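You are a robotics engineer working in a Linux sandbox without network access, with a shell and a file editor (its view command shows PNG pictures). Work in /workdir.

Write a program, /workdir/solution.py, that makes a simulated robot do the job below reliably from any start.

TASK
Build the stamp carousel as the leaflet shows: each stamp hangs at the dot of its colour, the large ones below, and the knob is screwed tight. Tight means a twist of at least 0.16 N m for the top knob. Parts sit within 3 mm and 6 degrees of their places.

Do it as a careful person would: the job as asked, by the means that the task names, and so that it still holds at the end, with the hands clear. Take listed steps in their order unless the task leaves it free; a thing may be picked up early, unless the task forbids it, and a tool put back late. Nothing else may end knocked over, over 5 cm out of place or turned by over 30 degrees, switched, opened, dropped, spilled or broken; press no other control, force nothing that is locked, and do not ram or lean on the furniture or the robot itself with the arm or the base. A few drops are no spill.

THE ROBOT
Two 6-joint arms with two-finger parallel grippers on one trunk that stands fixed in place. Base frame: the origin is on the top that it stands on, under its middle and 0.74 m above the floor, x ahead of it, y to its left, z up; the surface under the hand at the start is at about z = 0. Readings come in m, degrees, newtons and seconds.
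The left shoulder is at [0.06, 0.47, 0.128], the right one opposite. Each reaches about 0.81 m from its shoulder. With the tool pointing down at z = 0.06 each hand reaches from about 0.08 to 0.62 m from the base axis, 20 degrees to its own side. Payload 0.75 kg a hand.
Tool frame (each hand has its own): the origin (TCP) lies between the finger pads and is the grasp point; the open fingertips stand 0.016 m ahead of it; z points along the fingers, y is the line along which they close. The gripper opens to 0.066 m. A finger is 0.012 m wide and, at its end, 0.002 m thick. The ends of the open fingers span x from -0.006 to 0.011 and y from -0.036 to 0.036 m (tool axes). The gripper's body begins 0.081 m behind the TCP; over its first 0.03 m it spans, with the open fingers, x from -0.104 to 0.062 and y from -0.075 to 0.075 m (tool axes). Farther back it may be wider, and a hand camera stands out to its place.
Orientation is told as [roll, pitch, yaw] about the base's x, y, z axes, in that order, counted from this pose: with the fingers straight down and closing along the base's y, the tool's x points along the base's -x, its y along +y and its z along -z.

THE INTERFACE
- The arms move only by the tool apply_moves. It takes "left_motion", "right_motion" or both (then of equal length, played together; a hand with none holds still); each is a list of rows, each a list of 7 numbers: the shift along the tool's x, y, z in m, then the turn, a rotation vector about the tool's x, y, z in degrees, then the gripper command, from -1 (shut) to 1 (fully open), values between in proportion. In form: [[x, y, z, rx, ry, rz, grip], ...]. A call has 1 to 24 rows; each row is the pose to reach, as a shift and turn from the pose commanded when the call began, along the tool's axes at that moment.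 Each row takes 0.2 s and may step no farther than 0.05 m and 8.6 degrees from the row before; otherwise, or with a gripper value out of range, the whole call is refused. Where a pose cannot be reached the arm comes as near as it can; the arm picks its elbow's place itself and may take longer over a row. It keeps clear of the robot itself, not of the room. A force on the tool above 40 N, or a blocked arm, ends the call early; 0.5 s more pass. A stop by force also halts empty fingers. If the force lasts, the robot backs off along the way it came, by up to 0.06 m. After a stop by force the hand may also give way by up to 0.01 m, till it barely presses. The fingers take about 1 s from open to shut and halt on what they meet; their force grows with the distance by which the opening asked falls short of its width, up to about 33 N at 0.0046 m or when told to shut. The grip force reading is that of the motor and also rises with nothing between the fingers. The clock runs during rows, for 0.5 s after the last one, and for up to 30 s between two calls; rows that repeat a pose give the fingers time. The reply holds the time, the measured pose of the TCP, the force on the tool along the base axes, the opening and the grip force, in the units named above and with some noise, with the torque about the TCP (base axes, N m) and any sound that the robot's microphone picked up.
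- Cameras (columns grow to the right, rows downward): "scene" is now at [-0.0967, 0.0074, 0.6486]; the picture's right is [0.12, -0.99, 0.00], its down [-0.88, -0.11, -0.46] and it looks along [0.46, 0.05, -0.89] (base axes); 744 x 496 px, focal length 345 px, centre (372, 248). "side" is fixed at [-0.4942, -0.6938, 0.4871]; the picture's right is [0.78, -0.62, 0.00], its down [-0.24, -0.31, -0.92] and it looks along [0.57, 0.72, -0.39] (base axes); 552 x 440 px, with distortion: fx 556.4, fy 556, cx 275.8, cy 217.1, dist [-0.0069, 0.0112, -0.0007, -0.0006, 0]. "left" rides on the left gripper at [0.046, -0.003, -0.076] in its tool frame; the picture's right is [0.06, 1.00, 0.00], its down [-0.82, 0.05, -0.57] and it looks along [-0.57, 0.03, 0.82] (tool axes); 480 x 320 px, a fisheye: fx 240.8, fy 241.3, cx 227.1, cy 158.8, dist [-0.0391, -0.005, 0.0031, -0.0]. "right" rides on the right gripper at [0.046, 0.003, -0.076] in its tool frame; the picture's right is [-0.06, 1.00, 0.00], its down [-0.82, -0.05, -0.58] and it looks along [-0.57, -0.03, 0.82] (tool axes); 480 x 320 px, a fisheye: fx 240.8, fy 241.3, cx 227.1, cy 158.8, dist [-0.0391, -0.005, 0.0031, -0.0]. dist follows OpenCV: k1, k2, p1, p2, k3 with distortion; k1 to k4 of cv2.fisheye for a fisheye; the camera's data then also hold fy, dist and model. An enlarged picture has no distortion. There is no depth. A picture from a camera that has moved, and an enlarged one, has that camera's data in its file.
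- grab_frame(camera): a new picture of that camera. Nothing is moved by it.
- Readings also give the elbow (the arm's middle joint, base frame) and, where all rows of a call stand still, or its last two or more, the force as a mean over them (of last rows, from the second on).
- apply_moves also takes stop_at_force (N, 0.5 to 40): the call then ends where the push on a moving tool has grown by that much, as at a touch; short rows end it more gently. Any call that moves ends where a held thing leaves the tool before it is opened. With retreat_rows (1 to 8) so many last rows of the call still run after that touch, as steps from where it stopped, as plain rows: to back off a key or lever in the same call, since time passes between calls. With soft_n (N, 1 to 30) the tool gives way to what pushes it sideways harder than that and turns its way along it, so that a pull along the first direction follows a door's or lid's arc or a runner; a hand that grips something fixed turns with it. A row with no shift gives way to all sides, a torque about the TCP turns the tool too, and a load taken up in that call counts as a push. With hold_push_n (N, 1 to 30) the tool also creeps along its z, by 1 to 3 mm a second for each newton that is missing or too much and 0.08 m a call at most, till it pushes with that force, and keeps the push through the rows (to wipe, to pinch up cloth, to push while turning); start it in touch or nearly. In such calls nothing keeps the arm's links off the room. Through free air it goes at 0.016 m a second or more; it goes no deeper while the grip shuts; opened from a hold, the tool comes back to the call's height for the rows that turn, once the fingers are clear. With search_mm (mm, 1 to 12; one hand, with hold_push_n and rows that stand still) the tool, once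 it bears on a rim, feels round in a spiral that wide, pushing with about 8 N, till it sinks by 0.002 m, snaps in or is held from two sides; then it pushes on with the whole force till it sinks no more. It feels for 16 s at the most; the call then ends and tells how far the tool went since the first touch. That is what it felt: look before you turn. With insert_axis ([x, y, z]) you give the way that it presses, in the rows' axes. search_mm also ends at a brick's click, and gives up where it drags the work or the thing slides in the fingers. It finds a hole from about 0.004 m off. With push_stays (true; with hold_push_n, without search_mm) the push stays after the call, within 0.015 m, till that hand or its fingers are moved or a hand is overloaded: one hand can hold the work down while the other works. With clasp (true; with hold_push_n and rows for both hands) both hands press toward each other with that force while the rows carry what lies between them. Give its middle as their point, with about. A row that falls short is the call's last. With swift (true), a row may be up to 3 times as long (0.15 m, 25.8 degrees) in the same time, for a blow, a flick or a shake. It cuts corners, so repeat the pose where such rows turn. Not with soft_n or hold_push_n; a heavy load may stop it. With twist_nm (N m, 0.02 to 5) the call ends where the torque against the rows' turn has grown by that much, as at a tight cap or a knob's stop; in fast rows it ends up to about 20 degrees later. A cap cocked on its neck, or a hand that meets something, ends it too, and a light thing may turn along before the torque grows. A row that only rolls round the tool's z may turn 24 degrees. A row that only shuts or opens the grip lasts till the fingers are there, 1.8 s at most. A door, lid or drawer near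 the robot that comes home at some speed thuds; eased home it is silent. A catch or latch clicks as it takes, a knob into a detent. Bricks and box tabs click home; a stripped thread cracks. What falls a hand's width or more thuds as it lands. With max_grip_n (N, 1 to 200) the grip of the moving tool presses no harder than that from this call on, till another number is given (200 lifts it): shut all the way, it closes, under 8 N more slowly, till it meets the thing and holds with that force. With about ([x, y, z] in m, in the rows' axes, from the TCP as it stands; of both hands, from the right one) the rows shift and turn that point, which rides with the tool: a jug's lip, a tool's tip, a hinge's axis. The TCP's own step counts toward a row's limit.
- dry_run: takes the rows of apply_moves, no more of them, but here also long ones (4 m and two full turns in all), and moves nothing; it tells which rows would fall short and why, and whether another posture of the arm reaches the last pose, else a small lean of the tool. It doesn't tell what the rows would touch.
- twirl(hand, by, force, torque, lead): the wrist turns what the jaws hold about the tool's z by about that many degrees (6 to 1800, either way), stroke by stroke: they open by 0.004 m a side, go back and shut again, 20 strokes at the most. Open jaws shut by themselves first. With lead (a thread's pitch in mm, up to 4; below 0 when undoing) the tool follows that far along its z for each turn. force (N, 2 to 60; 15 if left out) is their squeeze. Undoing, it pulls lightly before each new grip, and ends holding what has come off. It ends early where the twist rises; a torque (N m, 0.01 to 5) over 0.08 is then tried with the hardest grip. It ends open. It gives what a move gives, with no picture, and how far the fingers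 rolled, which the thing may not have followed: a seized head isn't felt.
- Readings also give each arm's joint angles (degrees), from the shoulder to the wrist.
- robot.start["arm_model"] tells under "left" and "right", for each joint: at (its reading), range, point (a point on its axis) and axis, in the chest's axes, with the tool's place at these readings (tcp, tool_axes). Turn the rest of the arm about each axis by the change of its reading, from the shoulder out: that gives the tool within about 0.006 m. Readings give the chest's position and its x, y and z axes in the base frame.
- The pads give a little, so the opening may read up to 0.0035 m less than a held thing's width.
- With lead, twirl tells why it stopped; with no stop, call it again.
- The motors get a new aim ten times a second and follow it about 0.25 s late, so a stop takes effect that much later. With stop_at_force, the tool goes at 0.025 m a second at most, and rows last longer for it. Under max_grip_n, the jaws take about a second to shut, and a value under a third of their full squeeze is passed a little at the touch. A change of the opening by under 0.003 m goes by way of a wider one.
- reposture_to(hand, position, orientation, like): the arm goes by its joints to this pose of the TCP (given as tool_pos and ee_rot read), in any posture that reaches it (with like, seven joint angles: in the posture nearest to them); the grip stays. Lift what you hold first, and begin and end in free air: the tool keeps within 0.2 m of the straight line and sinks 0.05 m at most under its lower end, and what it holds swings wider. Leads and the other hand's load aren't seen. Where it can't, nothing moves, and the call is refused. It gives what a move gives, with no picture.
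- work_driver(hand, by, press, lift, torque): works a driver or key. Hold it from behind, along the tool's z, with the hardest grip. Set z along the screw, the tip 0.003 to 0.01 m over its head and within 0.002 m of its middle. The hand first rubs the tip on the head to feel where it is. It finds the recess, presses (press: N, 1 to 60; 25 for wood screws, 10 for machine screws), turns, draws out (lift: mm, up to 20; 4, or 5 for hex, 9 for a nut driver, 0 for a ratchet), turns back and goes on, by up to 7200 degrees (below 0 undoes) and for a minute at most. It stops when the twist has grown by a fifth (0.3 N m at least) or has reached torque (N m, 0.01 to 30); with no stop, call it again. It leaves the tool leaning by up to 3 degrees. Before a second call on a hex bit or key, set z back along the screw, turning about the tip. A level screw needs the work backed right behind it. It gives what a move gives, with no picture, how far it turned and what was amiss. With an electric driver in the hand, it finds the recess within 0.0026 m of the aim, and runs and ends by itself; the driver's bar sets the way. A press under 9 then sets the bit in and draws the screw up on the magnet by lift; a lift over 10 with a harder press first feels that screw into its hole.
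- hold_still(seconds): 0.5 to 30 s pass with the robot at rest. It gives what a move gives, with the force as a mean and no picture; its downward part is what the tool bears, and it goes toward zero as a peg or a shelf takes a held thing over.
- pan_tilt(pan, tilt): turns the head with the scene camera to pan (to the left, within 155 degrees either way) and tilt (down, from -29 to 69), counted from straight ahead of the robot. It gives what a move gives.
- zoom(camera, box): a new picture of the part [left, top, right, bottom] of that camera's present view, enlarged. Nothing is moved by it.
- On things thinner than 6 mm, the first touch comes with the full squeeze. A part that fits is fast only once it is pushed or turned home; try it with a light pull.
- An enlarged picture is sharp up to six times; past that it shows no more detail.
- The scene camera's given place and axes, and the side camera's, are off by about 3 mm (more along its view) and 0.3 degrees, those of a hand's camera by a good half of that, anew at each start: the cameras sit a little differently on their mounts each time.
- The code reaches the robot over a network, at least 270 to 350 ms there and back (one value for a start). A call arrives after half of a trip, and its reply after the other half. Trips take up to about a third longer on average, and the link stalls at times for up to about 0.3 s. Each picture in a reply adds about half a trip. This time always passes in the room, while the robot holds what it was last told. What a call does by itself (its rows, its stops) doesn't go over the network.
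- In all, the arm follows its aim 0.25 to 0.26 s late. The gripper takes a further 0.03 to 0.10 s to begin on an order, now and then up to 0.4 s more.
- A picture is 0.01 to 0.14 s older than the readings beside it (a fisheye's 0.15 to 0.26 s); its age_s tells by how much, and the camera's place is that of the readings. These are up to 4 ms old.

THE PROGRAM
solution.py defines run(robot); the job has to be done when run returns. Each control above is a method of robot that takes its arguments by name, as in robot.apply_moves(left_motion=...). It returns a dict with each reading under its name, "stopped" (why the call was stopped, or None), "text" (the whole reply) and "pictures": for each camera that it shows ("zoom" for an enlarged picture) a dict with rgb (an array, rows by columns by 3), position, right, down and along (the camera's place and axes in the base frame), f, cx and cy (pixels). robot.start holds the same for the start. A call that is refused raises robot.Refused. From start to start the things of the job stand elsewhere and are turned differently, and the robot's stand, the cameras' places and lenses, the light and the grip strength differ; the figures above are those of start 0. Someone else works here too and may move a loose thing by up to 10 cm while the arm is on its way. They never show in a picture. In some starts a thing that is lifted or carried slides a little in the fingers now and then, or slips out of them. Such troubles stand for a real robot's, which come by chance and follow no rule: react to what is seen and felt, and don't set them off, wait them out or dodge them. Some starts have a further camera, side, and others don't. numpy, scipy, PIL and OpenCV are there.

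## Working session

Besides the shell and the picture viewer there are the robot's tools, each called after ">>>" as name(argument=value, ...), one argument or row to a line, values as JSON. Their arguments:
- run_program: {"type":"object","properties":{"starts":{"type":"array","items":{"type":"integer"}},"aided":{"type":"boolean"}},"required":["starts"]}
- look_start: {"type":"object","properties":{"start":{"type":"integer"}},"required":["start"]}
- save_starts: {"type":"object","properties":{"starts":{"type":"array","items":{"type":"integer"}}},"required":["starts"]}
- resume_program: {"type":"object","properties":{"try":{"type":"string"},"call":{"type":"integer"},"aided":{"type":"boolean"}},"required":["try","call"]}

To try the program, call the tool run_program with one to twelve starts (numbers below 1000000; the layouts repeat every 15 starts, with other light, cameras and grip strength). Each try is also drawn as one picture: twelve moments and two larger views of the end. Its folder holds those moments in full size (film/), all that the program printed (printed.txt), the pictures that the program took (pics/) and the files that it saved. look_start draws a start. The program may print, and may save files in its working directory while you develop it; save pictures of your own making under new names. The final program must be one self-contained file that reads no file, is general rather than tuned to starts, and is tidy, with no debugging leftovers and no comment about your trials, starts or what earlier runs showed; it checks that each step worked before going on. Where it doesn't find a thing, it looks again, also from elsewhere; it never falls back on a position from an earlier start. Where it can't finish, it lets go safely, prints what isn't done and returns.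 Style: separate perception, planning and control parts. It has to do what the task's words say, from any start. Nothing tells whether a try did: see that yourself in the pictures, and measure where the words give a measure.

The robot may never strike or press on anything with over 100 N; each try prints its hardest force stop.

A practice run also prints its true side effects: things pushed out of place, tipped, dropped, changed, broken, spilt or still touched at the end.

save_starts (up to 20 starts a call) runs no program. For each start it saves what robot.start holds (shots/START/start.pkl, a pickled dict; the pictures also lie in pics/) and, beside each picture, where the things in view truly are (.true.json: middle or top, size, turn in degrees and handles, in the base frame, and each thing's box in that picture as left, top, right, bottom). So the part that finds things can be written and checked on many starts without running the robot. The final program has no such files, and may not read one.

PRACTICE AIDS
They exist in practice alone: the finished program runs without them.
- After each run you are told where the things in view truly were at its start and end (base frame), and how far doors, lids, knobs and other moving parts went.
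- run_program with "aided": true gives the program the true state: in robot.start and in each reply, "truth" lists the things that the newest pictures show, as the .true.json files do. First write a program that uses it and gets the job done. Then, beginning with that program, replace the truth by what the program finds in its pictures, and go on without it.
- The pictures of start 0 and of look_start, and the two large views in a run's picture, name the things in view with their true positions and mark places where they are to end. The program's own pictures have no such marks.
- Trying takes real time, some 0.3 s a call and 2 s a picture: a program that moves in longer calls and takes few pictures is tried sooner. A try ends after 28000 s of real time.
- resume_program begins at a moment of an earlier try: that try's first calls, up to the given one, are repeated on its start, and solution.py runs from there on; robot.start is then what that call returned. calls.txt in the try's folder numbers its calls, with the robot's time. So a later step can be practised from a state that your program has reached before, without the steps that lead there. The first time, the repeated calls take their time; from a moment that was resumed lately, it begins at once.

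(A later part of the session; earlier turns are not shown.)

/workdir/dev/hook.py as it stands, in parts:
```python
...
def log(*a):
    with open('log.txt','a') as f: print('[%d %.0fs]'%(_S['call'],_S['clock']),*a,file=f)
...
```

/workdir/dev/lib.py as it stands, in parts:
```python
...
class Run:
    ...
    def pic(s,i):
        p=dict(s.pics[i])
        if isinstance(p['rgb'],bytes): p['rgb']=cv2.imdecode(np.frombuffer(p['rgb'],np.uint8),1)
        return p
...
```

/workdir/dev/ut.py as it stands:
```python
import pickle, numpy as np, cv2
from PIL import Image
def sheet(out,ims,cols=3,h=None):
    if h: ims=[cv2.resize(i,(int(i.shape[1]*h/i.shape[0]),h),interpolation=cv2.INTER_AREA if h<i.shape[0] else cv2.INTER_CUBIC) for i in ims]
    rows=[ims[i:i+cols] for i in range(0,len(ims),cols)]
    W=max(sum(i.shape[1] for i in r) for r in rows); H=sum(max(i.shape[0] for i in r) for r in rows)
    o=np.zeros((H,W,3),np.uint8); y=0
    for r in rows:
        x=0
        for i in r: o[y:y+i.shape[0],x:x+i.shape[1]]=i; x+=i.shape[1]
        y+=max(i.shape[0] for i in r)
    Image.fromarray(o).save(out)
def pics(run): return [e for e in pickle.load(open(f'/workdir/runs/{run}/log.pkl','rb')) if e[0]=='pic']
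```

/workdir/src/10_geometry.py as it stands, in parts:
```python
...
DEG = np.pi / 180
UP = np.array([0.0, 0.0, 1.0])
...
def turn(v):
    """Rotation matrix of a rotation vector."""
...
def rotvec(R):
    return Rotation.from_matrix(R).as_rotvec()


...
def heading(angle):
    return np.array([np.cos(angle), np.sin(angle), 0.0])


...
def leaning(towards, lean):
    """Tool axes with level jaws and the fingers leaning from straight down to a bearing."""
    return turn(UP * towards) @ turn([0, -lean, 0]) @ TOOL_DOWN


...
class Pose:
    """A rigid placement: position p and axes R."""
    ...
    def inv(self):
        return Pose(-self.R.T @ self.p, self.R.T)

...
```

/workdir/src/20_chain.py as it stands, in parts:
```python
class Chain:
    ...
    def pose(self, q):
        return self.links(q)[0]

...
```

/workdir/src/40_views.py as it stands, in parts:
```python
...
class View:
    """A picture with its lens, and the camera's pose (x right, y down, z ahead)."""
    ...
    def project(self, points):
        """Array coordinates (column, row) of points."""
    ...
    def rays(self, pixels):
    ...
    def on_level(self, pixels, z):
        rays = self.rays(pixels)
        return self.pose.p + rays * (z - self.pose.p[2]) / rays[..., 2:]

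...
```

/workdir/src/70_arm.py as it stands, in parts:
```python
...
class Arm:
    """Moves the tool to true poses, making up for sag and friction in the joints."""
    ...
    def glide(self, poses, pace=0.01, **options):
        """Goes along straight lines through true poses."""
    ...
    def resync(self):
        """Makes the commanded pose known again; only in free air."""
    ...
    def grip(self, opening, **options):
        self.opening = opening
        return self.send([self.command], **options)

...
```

View /workdir/pics/a.png

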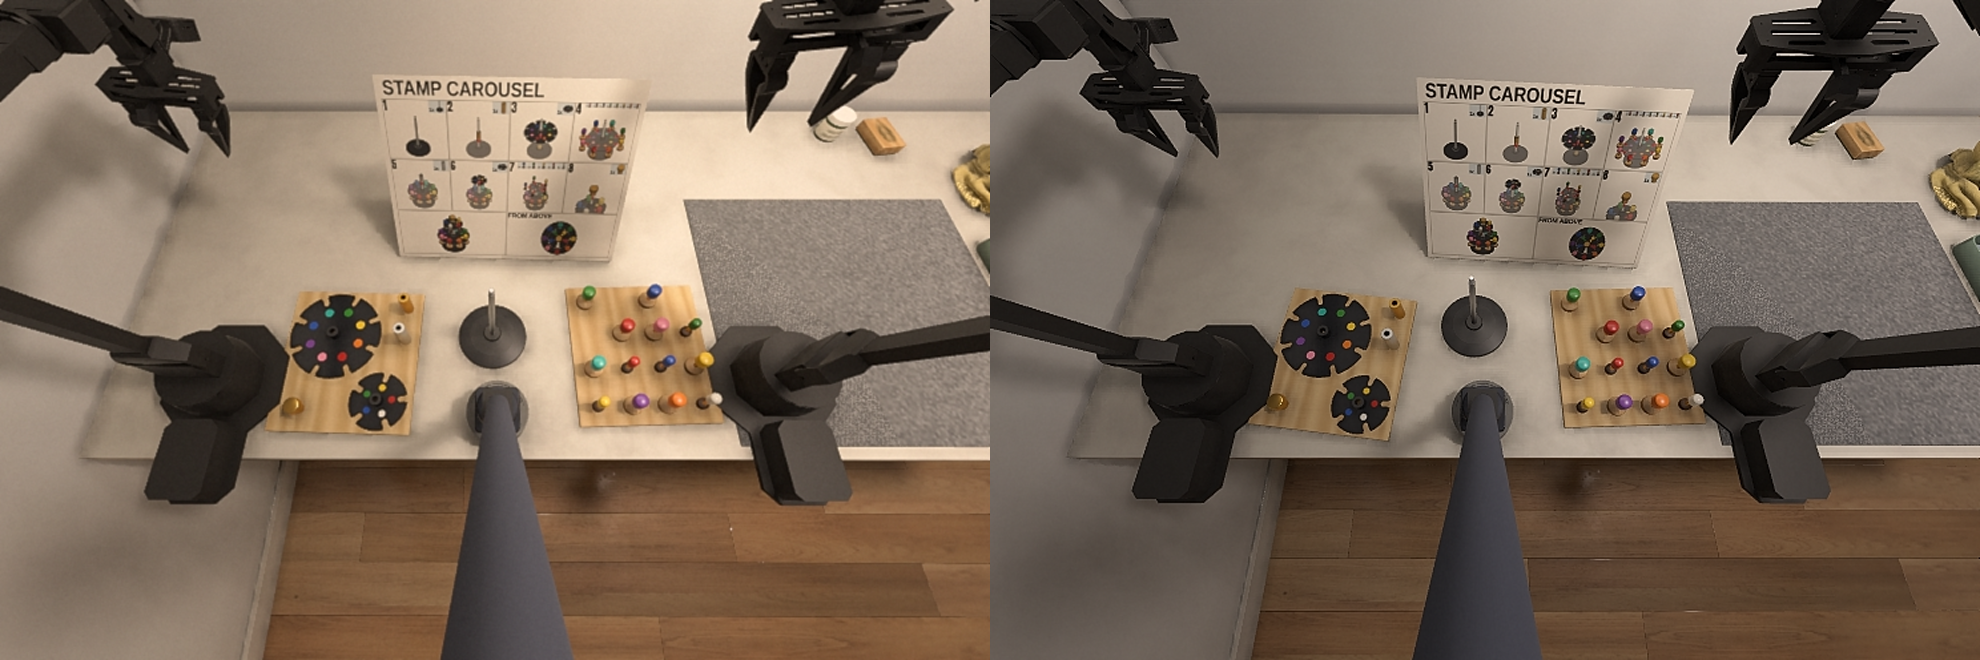

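```bash
cd /workdir && cat > dev/an9.py <<'EOF'
from lib import *
from scipy.optimize import least_squares
for st,px in ((13,[(399,258),(612,263),(652,79),(373,75)]),(14,[(1425-990,259),(1638-990,269),(1695-990,89),(1417-990,78)])):
    v=View(Run('008_start%d'%st).pic(2)); px=np.array(px)*496/660
    def C(a):
        T=Pose([a[0],a[1],0],turn(UP*a[2])); u=np.array([np.sin(a[3]),0,np.cos(a[3])]); return T(np.array([[0,.21,0],[0,-.21,0],[0,-.21,0]+u*a[4],[0,.21,0]+u*a[4]]))
    o=least_squares(lambda a:(v.project(C(a))-px).ravel(),[.3,0,0,.5,.297]); a=o.x; print(a[:2]*1e3,a[2:4]/DEG,a[4],o.fun)
    T=Pose([a[0],a[1],0],turn(UP*a[2])@turn([0,a[3],0]))
    if st==13:
      for p in [(505,211),(505,160),(505,105),(448,130),(507,130),(570,130)]:
        r=v.rays(np.array(p)*496/660)@T.R; e=T.inv()(v.pose.p); print((e-r*e[0]/r[0])*1e3)
      print(v.on_level(np.array([(82,458),(195,118),(500,458),(283,365),(225,325),(465,410),(528,410),(497,381),(565,288),(695,286),(724,425),(579,428),(298,293),(424,295),(410,434),(267,430)])*496/660,0)*1e3)
EOF
python3 dev/an9.py; python3 -c "
import pickle
s=pickle.load(open('/workdir/shots/1/start.pkl','rb')); print(s['arm_model']['left']['range']); print(s['text'][:1500])"
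```

```text
[304.65 -21.58] [-1.39 31.09] 0.30401945843279515 [ 0.97  0.23 -0.53 -0.04 -0.16  0.31 -0.17 -0.32]
[ 0.    4.04 99.83]
[  0.     6.68 187.08]
[  0.     9.11 267.44]
[  0.   100.61 230.93]
[  0.     4.81 232.53]
[  0.   -96.84 234.23]
[[ -68.6   667.81    0.  ]
 [ 699.89  715.23    0.  ]
 [ -67.66   -9.03    0.  ]
 [  88.26  375.52   -0.  ]
 [ 165.04  499.25    0.  ]
 [   9.41   50.01    0.  ]
 [   9.56  -56.85   -0.  ]
 [  59.76   -4.33    0.  ]
 [ 243.29 -135.74    0.  ]
 [ 248.01 -387.39    0.  ]
 [ -14.87 -383.64    0.  ]
 [ -20.1  -140.89    0.  ]
 [ 231.74  377.18   -0.  ]
 [ 227.78  135.17    0.  ]
 [ -30.18  139.92    0.  ]
 [ -24.07  378.32    0.  ]]
[297.14 -96.27] [-3.6  30.35] 0.3044725691290818 [ 2.43 -0.21 -0.83  0.62 -0.39  0.21 -0.79 -0.28]
[[-175.0, 175.0], [-104.0, 70.0], [0.0, 0.0], [2.0, 178.0], [-175.0, 175.0], [-105.0, 126.0], [-175.0, 175.0]]
clock: 0.0
left_tool_pos: [0.3958, 0.4701, 0.2811]
left_ee_rot: [0.1, 1.1, -0.2]
left_wrist_force: [-1.0, 0.3, -0.6]
left_ft_torque: [0.01, -0.02, 0.01]
left_width: 0.066
left_grasp_force: 0.0
left_joint angles: [0.1, -2.9, 0.0, 83.2, -0.1, 100.8, -0.2]
left_elbow: [0.104, 0.4701, 0.4311]
right_tool_pos: [0.3611, -0.4335, 0.2885]
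right_ee_rot: [-0.2, 1.0, 0.1]
right_wrist_force: [-0.5, -0.3, -0.4]
right_ft_torque: [0.01, 0.02, 0.05]
right_width: 0.066
right_grasp_force: 0.0
right_joint angles: [6.9, -9.0, 0.0, 88.5, -0.1, 101.6, 6.8]
right_elbow: [0.072, -0.4688, 0.434]
chest position: [0.0, 0.0001, 0.128]
chest axes: [[1.0, 0.0004, 0.0], [-0.0004, 1.0, 0.0], [0.0, 0.0, 1.0]]
head pan, tilt: [2.9, 68.8]
```

```bash
cd /workdir && cat > dev/e6.py <<'EOF'


def run(robot):
    A=Arm(robot,'right')
    A.opening=.04
    A.glide([Pose([.1,-.27,.14],leaning(80*DEG,0))],.03); A.resync()
    first=3
    for d in (.105,.12,.135):
      for lean in (-20,-10,0,10):
        out=[]
        for yaw in (0,30,60,90,130):
            R=leaning((90+yaw)*DEG,lean*DEG); T=Pose(np.array([.06,-.47+d,.05])-R@[.0024,0,.0105],R)
            rows=[[*s.p.tolist(),*(rotvec(s.R)/DEG).tolist(),0.2] for s in (A.command.inv()@(T+UP*.04),A.command.inv()@T)]
            r=robot._r.dry_run(right_motion=rows)
            if first: log(r); first-=1
            out.append(r['text'][:150].replace('\n',' '))
        log(d,lean,out)
EOF
./mk dev/e6.py
```

```text
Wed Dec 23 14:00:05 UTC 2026
```

>>> run_program(
  starts=[3],
  aided=true,
)

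```text
start 3: the program ran to its end; ended at 30 s after 62 calls; force stops 0; side effects: none; picture: runs/009_start3/film.png
truly, at the start (base frame, m): carousel foot middle [0.131, 0.017, 0.09], turned -82.0 degrees; short sleeve middle [0.211, 0.17, 0.032], turned -81.0 degrees; large wheel middle [0.137, 0.286, 0.018], turned -56.0 degrees; large stamp middle [0.137, -0.195, 0.035], turned -84.0 degrees; large stamp middle [0.014, -0.266, 0.035], turned -84.0 degrees; large stamp middle [0.084, -0.317, 0.035], turned -84.0 degrees; large stamp middle [0.196, -0.13, 0.035], turned -84.0 degrees; large stamp middle [0.067, -0.143, 0.035], turned -84.0 degrees; large stamp middle [0.208, -0.246, 0.035], turned -84.0 degrees; large stamp middle [0.008, -0.207, 0.035], turned -84.0 degrees; large stamp middle [0.143, -0.253, 0.035], turned -84.0 degrees; long sleeve middle [0.15, 0.159, 0.037], turned -81.0 degrees; small wheel middle [0.035, 0.176, 0.018], turned -56.0 degrees; small stamp middle [0.019, -0.324, 0.035], turned -84.0 degrees; small stamp middle [0.073, -0.201, 0.035], turned -84.0 degrees; small stamp middle [0.002, -0.149, 0.035], turned -84.0 degrees
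truly, at the end (base frame, m): carousel foot middle [0.131, 0.017, 0.09], turned -82.0 degrees; short sleeve middle [0.211, 0.17, 0.032], turned -81.0 degrees; large wheel middle [0.137, 0.286, 0.018], turned -56.0 degrees; large stamp middle [0.137, -0.195, 0.035], turned -84.0 degrees; large stamp middle [0.014, -0.266, 0.035], turned -84.0 degrees; large stamp middle [0.084, -0.317, 0.035], turned -84.0 degrees; large stamp middle [0.196, -0.13, 0.035], turned -84.0 degrees; large stamp middle [0.067, -0.143, 0.035], turned -84.0 degrees; large stamp middle [0.208, -0.246, 0.035], turned -84.0 degrees; large stamp middle [0.008, -0.207, 0.035], turned -84.0 degrees; large stamp middle [0.143, -0.253, 0.035], turned -84.0 degrees; long sleeve middle [0.15, 0.159, 0.037], turned -81.0 degrees; small wheel middle [0.035, 0.176, 0.018], turned -56.0 degrees; small stamp middle [0.019, -0.324, 0.035], turned -84.0 degrees; small stamp middle [0.073, -0.201, 0.035], turned -84.0 degrees; small stamp middle [0.002, -0.149, 0.035], turned -84.0 degrees
```

```bash
cd /workdir && cut -c1-900 runs/009_start3/log.txt | tail -13
```

```text
[2 5s] {'stopped': None, 'text': "right hand would fall short: row 1, 2 (row 1: the arm would meet the robot's body; short by 0.022 m and 14.0 degrees; no clear posture reaches the last pose from here)", 'right hand would fall short': "row 1, 2 (row 1: the arm would meet the robot's body; short by 0.022 m and 14.0 degrees; no clear posture reaches the last pose from here)", 'truth': [{'name': 'carousel foot', 'centre': [0.131, 0.017, 0.09], 'size': [0.124, 0.124, 0.181], 'yaw': -82.0, 'tilt': 0, 'foot_top_z': [0.0, 0.181]}, {'name': 'short sleeve', 'centre': [0.211, 0.17, 0.032], 'size': [0.02, 0.02, 0.048], 'yaw': -81.0, 'tilt': 0, 'foot_top_z':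 [0.008, 0.056]}, {'name': 'large wheel', 'centre': [0.137, 0.286, 0.018], 'size': [0.163, 0.163, 0.02], 'yaw': -56.0, 'tilt': 0, 'foot_top_z': [0.008, 0.028]}, {'name': 'large stamp', 'centre': [0.137, -0.195, 0.035], 'size': [0.032, 0.032, 0.05
[2 5s] 0.105 -20 ["right hand would fall short: row 1, 2 (row 1: the arm would meet the robot's body; short by 0.011 m and 2.0 degrees; no clear posture reaches the last", "right hand would fall short: row 1, 2 (row 1: the arm would meet the robot's body; short by 0.019 m and 7.0 degrees; no clear posture reaches the last", "right hand would fall short: row 1, 2 (row 1: the arm would meet the robot's body; short by 0.022 m and 14.0 degrees; no clear posture reaches the las", "right hand would fall short: row 1, 2 (row 1: the arm would meet the robot's body; short by 0.025 m and 22.0 degrees; no clear posture reaches the las", "right hand would fall short: row 1, 2 (row 1: the arm would meet the robot's body; short by 0.024 m and 28.0 degrees; no clear posture reaches the las"]
[2 5s] 0.105 -10 ["right hand would fall short: row 1, 2 (row 1: the arm would meet the robot's body; short by 0.012 m and 2.0 degrees; no clear posture reaches the last", "right hand would fall short: row 1, 2 (row 1: the arm would meet the robot's body; short by 0.018 m and 6.0 degrees; no clear posture reaches the last", "right hand would fall short: row 1, 2 (row 1: the arm would meet the robot's body; short by 0.02 m and 13.0 degrees; no clear posture reaches the last", "right hand would fall short: row 1, 2 (row 1: the arm would meet the robot's body; short by 0.021 m and 18.0 degrees; no clear posture reaches the las", "right hand would fall short: row 1, 2 (row 1: the arm would meet the robot's body; short by 0.019 m and 23.0 degrees; no clear posture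 reaches the las"]
[2 5s] 0.105 0 ["right hand would fall short: row 1, 2 (row 1: the arm would meet the robot's body; short by 0.014 m and 1.0 degrees; no clear posture reaches the last", "right hand would fall short: row 1, 2 (row 1: the arm would meet the robot's body; short by 0.019 m and 6.0 degrees; no clear posture reaches the last", "right hand would fall short: row 1, 2 (row 1: the arm would meet the robot's body; short by 0.017 m and 11.0 degrees; no clear posture reaches the las", "right hand would fall short: row 1, 2 (row 1: the arm would meet the robot's body; short by 0.018 m and 15.0 degrees; no clear posture reaches the las", "right hand would fall short: row 1, 2 (row 1: the arm would meet the robot's body; short by 0.016 m and 19.0 degrees; no clear posture reaches the las"]
[2 5s] 0.105 10 ["right hand would fall short: row 1, 2 (row 1: the arm would meet the robot's body; short by 0.013 m and 2.0 degrees; no clear posture reaches the last", "right hand would fall short: row 1, 2 (row 1: the arm would meet the robot's body; short by 0.021 m and 7.0 degrees; no clear posture reaches the last", "right hand would fall short: row 1, 2 (row 1: the arm would meet the robot's body; short by 0.019 m and 12.0 degrees; no clear posture reaches the las", "right hand would fall short: row 1, 2 (row 1: the arm would meet the robot's body; short by 0.019 m and 16.0 degrees; no clear posture reaches the las", "right hand would fall short: row 1, 2 (row 1: the arm would meet the robot's body; short by 0.015 m and 18.0 degrees; no clear posture reaches the las"]
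[2 5s] 0.12 -20 ["right hand would fall short: row 2 (row 2: the arm would meet the robot's body; short by 0.013 m and 0.0 degrees; another posture of the arm reaches t", "right hand would fall short: row 1, 2 (row 1: the arm would meet the robot's body; short by 0.01 m and 5.0 degrees; no clear posture reaches the last ", "right hand would fall short: row 1, 2 (row 1: the arm would meet the robot's body; short by 0.012 m and 8.0 degrees; no clear posture reaches the last", "right hand would fall short: row 1, 2 (row 1: the arm would meet the robot's body; short by 0.014 m and 13.0 degrees; no clear posture reaches the las", "right hand would fall short: row 1, 2 (row 1: the arm would meet the robot's body; short by 0.008 m and 10.0 degrees; no clear posture reaches the las"]
[2 5s] 0.12 -10 ['every row is in reach', "right hand would fall short: row 1, 2 (row 1: the arm would meet the robot's body; short by 0.011 m and 4.0 degrees; no clear posture reaches the last", "right hand would fall short: row 1, 2 (row 1: the arm would meet the robot's body; short by 0.013 m and 9.0 degrees; no clear posture reaches the last", "right hand would fall short: row 1, 2 (row 1: the arm would meet the robot's body; short by 0.014 m and 13.0 degrees; no clear posture reaches the las", "right hand would fall short: row 1, 2 (row 1: the arm would meet the robot's body; short by 0.009 m and 11.0 degrees; no clear posture reaches the las"]
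[2 5s] 0.12 0 ["right hand would fall short: row 2 (row 2: the arm would meet the robot's body; short by 0.027 m and 0.0 degrees; no clear posture reaches the last po", "right hand would fall short: row 1, 2 (row 1: the arm would meet the robot's body; short by 0.011 m and 4.0 degrees; no clear posture reaches the last", "right hand would fall short: row 1, 2 (row 1: the arm would meet the robot's body; short by 0.013 m and 9.0 degrees; no clear posture reaches the last", "right hand would fall short: row 1, 2 (row 1: the arm would meet the robot's body; short by 0.013 m and 12.0 degrees; no clear posture reaches the las", "right hand would fall short: row 1, 2 (row 1: the arm would meet the robot's body; short by 0.009 m and 12.0 degrees; no clear posture reaches the las"]
[2 5s] 0.12 10 ["right hand would fall short: row 2 (row 2: the arm would meet the robot's body; short by 0.034 m and 0.0 degrees; no clear posture reaches the last po", "right hand would fall short: row 1, 2 (row 1: the arm would meet the robot's body; short by 0.01 m and 4.0 degrees; no clear posture reaches the last ", "right hand would fall short: row 1, 2 (row 1: the arm would meet the robot's body; short by 0.013 m and 9.0 degrees; no clear posture reaches the last", "right hand would fall short: row 1, 2 (row 1: the arm would meet the robot's body; short by 0.013 m and 12.0 degrees; no clear posture reaches the las", "right hand would fall short: row 1, 2 (row 1: the arm would meet the robot's body; short by 0.008 m and 11.0 degrees; no clear posture reaches the las"]
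[2 5s] 0.135 -20 ['every row is in reach', 'every row is in reach', "right hand would fall short: row 2 (row 2: the arm would meet the robot's body; short by 0.034 m and 0.0 degrees; no clear posture reaches the last po", "right hand would fall short: row 2 (row 2: the arm would meet the robot's body; short by 0.038 m and 0.0 degrees; no clear posture reaches the last po", "right hand would fall short: row 2 (row 2: the arm would meet the robot's body; short by 0.032 m and 0.0 degrees; no clear posture reaches the last po"]
[2 5s] 0.135 -10 ['every row is in reach', "right hand would fall short: row 2 (row 2: the arm would meet the robot's body; short by 0.019 m and 0.0 degrees; no clear posture reaches the last po", "right hand would fall short: row 2 (row 2: the arm would meet the robot's body; short by 0.035 m and 0.0 degrees; no clear posture reaches the last po", "right hand would fall short: row 2 (row 2: the arm would meet the robot's body; short by 0.037 m and 0.0 degrees; no clear posture reaches the last po", "right hand would fall short: row 2 (row 2: the arm would meet the robot's body; short by 0.029 m and 0.0 degrees; no clear posture reaches the last po"]
[2 5s] 0.135 0 ['every row is in reach', "right hand would fall short: row 2 (row 2: the arm would meet the robot's body; short by 0.028 m and 0.0 degrees; no clear posture reaches the last po", "right hand would fall short: row 2 (row 2: the arm would meet the robot's body; short by 0.037 m and 0.0 degrees; no clear posture reaches the last po", "right hand would fall short: row 2 (row 2: the arm would meet the robot's body; short by 0.037 m and 0.0 degrees; no clear posture reaches the last po", "right hand would fall short: row 2 (row 2: the arm would meet the robot's body; short by 0.025 m and 0.0 degrees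; no clear posture reaches the last po"]
[2 5s] 0.135 10 ['every row is in reach', "right hand would fall short: row 2 (row 2: the arm would meet the robot's body; short by 0.033 m and 0.0 degrees; no clear posture reaches the last po", "right hand would fall short: row 2 (row 2: the arm would meet the robot's body; short by 0.038 m and 0.0 degrees; no clear posture reaches the last po", "right hand would fall short: row 2 (row 2: the arm would meet the robot's body; short by 0.034 m and 0.0 degrees; no clear posture reaches the last po", "right hand would fall short: row 2 (row 2: the arm would meet the robot's body; short by 0.016 m and 0.0 degrees; no clear posture reaches the last po"]
```

```bash
cd /workdir && cat > dev/e6.py <<'EOF'


import re
def run(robot):
    A=Arm(robot,'right')
    A.opening=.036
    A.glide([Pose([.1,-.27,.14],leaning(80*DEG,0))],.03); A.resync()
    def probe(z,lean,yaw=0,az=90):
        R=leaning((az+yaw)*DEG,lean*DEG); D=np.arange(.16,.09,-.003)
        T=[Pose(np.array([.06,-.47,z])+d*heading(az*DEG)-R@[.0024,0,.0105],R) for d in D]
        rows=[[*s.p.tolist(),*(rotvec(s.R)/DEG).tolist(),2*A.opening/.066-1] for s in (A.command.inv()@t for t in T)]
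        t=robot._r.dry_run(right_motion=rows)['text']; m=re.search(r'row (\d+)',t)
        return (round(D[int(m[1])-1]*1e3+3) if m else 0)
    for z in (.02,.035,.05,.06,.08,.11,.14):
        log('z',z,[probe(z,l) for l in (-45,-30,-20,-10,0,10)])
    for az in (30,60,75,105,115,130):
        log('az',az,[probe(.05,l,0,az) for l in (-45,-30,-20,-10,0,10)])
    for yaw in (15,30,60,90,130,170):
        log('yaw',yaw,[probe(.05,l,yaw) for l in (-30,-15,0,15,30)])
    for w in (.02,.066):
        A.grip(w); log('w',w,[probe(.05,l) for l in (-45,-30,-20,-10,0,10)],probe(.05,0,90))
EOF
./mk dev/e6.py
```

```text
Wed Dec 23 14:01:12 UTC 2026
```

>>> run_program(
  starts=[3,0],
  aided=true,
)

```text
start 3: the program ran to its end; ended at 58 s after 126 calls; force stops 0; side effects: none; picture: runs/010_start3/film.png
truly, at the start (base frame, m): carousel foot middle [0.131, 0.017, 0.09], turned -82.0 degrees; short sleeve middle [0.211, 0.17, 0.032], turned -81.0 degrees; large wheel middle [0.137, 0.286, 0.018], turned -56.0 degrees; large stamp middle [0.137, -0.195, 0.035], turned -84.0 degrees; large stamp middle [0.014, -0.266, 0.035], turned -84.0 degrees; large stamp middle [0.084, -0.317, 0.035], turned -84.0 degrees; large stamp middle [0.196, -0.13, 0.035], turned -84.0 degrees; large stamp middle [0.067, -0.143, 0.035], turned -84.0 degrees; large stamp middle [0.208, -0.246, 0.035], turned -84.0 degrees; large stamp middle [0.008, -0.207, 0.035], turned -84.0 degrees; large stamp middle [0.143, -0.253, 0.035], turned -84.0 degrees; long sleeve middle [0.15, 0.159, 0.037], turned -81.0 degrees; small wheel middle [0.035, 0.176, 0.018], turned -56.0 degrees; small stamp middle [0.019, -0.324, 0.035], turned -84.0 degrees; small stamp middle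 [0.073, -0.201, 0.035], turned -84.0 degrees; small stamp middle [0.002, -0.149, 0.035], turned -84.0 degrees
truly, at the end (base frame, m): carousel foot middle [0.131, 0.017, 0.09], turned -82.0 degrees; short sleeve middle [0.211, 0.17, 0.032], turned -81.0 degrees; large wheel middle [0.137, 0.286, 0.018], turned -56.0 degrees; large stamp middle [0.137, -0.195, 0.035], turned -84.0 degrees; large stamp middle [0.014, -0.266, 0.035], turned -84.0 degrees; large stamp middle [0.084, -0.317, 0.035], turned -84.0 degrees; large stamp middle [0.196, -0.13, 0.035], turned -84.0 degrees; large stamp middle [0.067, -0.143, 0.035], turned -84.0 degrees; large stamp middle [0.208, -0.246, 0.035], turned -84.0 degrees; large stamp middle [0.008, -0.207, 0.035], turned -84.0 degrees; large stamp middle [0.143, -0.253, 0.035], turned -84.0 degrees; long sleeve middle [0.15, 0.159, 0.037], turned -81.0 degrees; small wheel middle [0.035, 0.176, 0.018], turned -56.0 degrees; small stamp middle [0.019, -0.324, 0.035], turned -84.0 degrees; small stamp middle [0.073, -0.201, 0.035], turned -84.0 degrees; small stamp middle [0.002, -0.149, 0.035], turned -84.0 degrees

start 0: the program ran to its end; ended at 47 s after 126 calls; force stops 0; side effects: none; picture: runs/010_start0/film.png
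truly, at the start (base frame, m): carousel foot middle [0.144, -0.024, 0.09], turned -67.0 degrees; short sleeve middle [0.198, 0.158, 0.032], turned -89.0 degrees; large wheel middle [0.141, 0.283, 0.018], turned -64.0 degrees; large stamp middle [0.138, -0.228, 0.035], turned -88.0 degrees; large stamp middle [0.01, -0.291, 0.035], turned -88.0 degrees; large stamp middle [0.077, -0.347, 0.035], turned -88.0 degrees; large stamp middle [0.201, -0.168, 0.035], turned -88.0 degrees; large stamp middle [0.071, -0.172, 0.035], turned -88.0 degrees; large stamp middle [0.205, -0.285, 0.035], turned -88.0 degrees; large stamp middle [0.008, -0.232, 0.035], turned -88.0 degrees; large stamp middle [0.14, -0.287, 0.035], turned -88.0 degrees; long sleeve middle [0.137, 0.155, 0.037], turned -89.0 degrees; small wheel middle [0.024, 0.187, 0.018], turned -64.0 degrees; small stamp middle [0.012, -0.349, 0.035], turned -88.0 degrees; small stamp middle [0.073, -0.23, 0.035], turned -88.0 degrees; small stamp middle [0.006, -0.174, 0.035], turned -88.0 degrees
truly, at the end (base frame, m): carousel foot middle [0.144, -0.024, 0.09], turned -67.0 degrees; short sleeve middle [0.198, 0.158, 0.032], turned -89.0 degrees; large wheel middle [0.141, 0.283, 0.018], turned -64.0 degrees; large stamp middle [0.138, -0.228, 0.035], turned -88.0 degrees; large stamp middle [0.01, -0.291, 0.035], turned -88.0 degrees; large stamp middle [0.077, -0.347, 0.035], turned -88.0 degrees; large stamp middle [0.201, -0.168, 0.035], turned -88.0 degrees; large stamp middle [0.071, -0.172, 0.035], turned -88.0 degrees; large stamp middle [0.205, -0.285, 0.035], turned -88.0 degrees; large stamp middle [0.008, -0.232, 0.035], turned -88.0 degrees; large stamp middle [0.14, -0.287, 0.035], turned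 -88.0 degrees; long sleeve middle [0.137, 0.155, 0.037], turned -89.0 degrees; small wheel middle [0.024, 0.187, 0.018], turned -64.0 degrees; small stamp middle [0.012, -0.349, 0.035], turned -88.0 degrees; small stamp middle [0.073, -0.23, 0.035], turned -88.0 degrees; small stamp middle [0.006, -0.174, 0.035], turned -88.0 degrees
```

```bash
cd /workdir && paste <(cut -d']' -f2- runs/010_start3/log.txt) <(cut -d']' -f2- runs/010_start0/log.txt) | cut -c1-200
```

```text
 z 0.02 [109, 112, 115, 124, 136, 145]	 z 0.02 [109, 112, 115, 124, 136, 145]
 z 0.035 [118, 118, 118, 118, 130, 142]	 z 0.035 [118, 118, 118, 118, 130, 142]
 z 0.05 [118, 118, 118, 118, 124, 133]	 z 0.05 [118, 118, 118, 118, 124, 133]
 z 0.06 [118, 118, 118, 118, 121, 127]	 z 0.06 [118, 118, 118, 118, 121, 127]
 z 0.08 [118, 118, 118, 118, 118, 121]	 z 0.08 [118, 118, 118, 118, 118, 121]
 z 0.11 [0, 0, 0, 0, 0, 0]	 z 0.11 [0, 0, 0, 0, 0, 0]
 z 0.14 [0, 0, 0, 0, 0, 0]	 z 0.14 [0, 0, 0, 0, 0, 0]
 az 30 [124, 124, 124, 124, 127, 133]	 az 30 [124, 124, 124, 124, 127, 133]
 az 60 [121, 121, 121, 121, 124, 133]	 az 60 [121, 121, 121, 121, 124, 133]
 az 75 [115, 115, 115, 112, 118, 127]	 az 75 [115, 115, 115, 112, 118, 127]
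 az 105 [121, 121, 121, 121, 127, 133]	 az 105 [121, 121, 121, 121, 124, 133]
 az 115 [121, 121, 121, 121, 124, 130]	 az 115 [121, 121, 121, 121, 124, 130]
 az 130 [121, 121, 121, 121, 127, 142]	 az 130 [121, 121, 121, 121, 127, 142]
 yaw 15 [124, 124, 133, 145, 163]	 yaw 15 [124, 121, 133, 145, 163]
 yaw 30 [127, 130, 142, 154, 163]	 yaw 30 [127, 133, 142, 154, 163]
 yaw 60 [139, 145, 151, 157, 163]	 yaw 60 [139, 145, 151, 157, 163]
 yaw 90 [151, 151, 148, 145, 145]	 yaw 90 [148, 151, 148, 145, 145]
 yaw 130 [163, 163, 148, 136, 127]	 yaw 130 [163, 160, 148, 136, 127]
 yaw 170 [163, 163, 163, 163, 163]	 yaw 170 [163, 163, 163, 163, 163]
 w 0.02 [118, 118, 118, 118, 124, 133] 139	 w 0.02 [118, 118, 118, 118, 124, 133] 142
 w 0.066 [118, 118, 118, 115, 121, 130] 163	 w 0.066 [118, 118, 118, 115, 121, 130] 163
```

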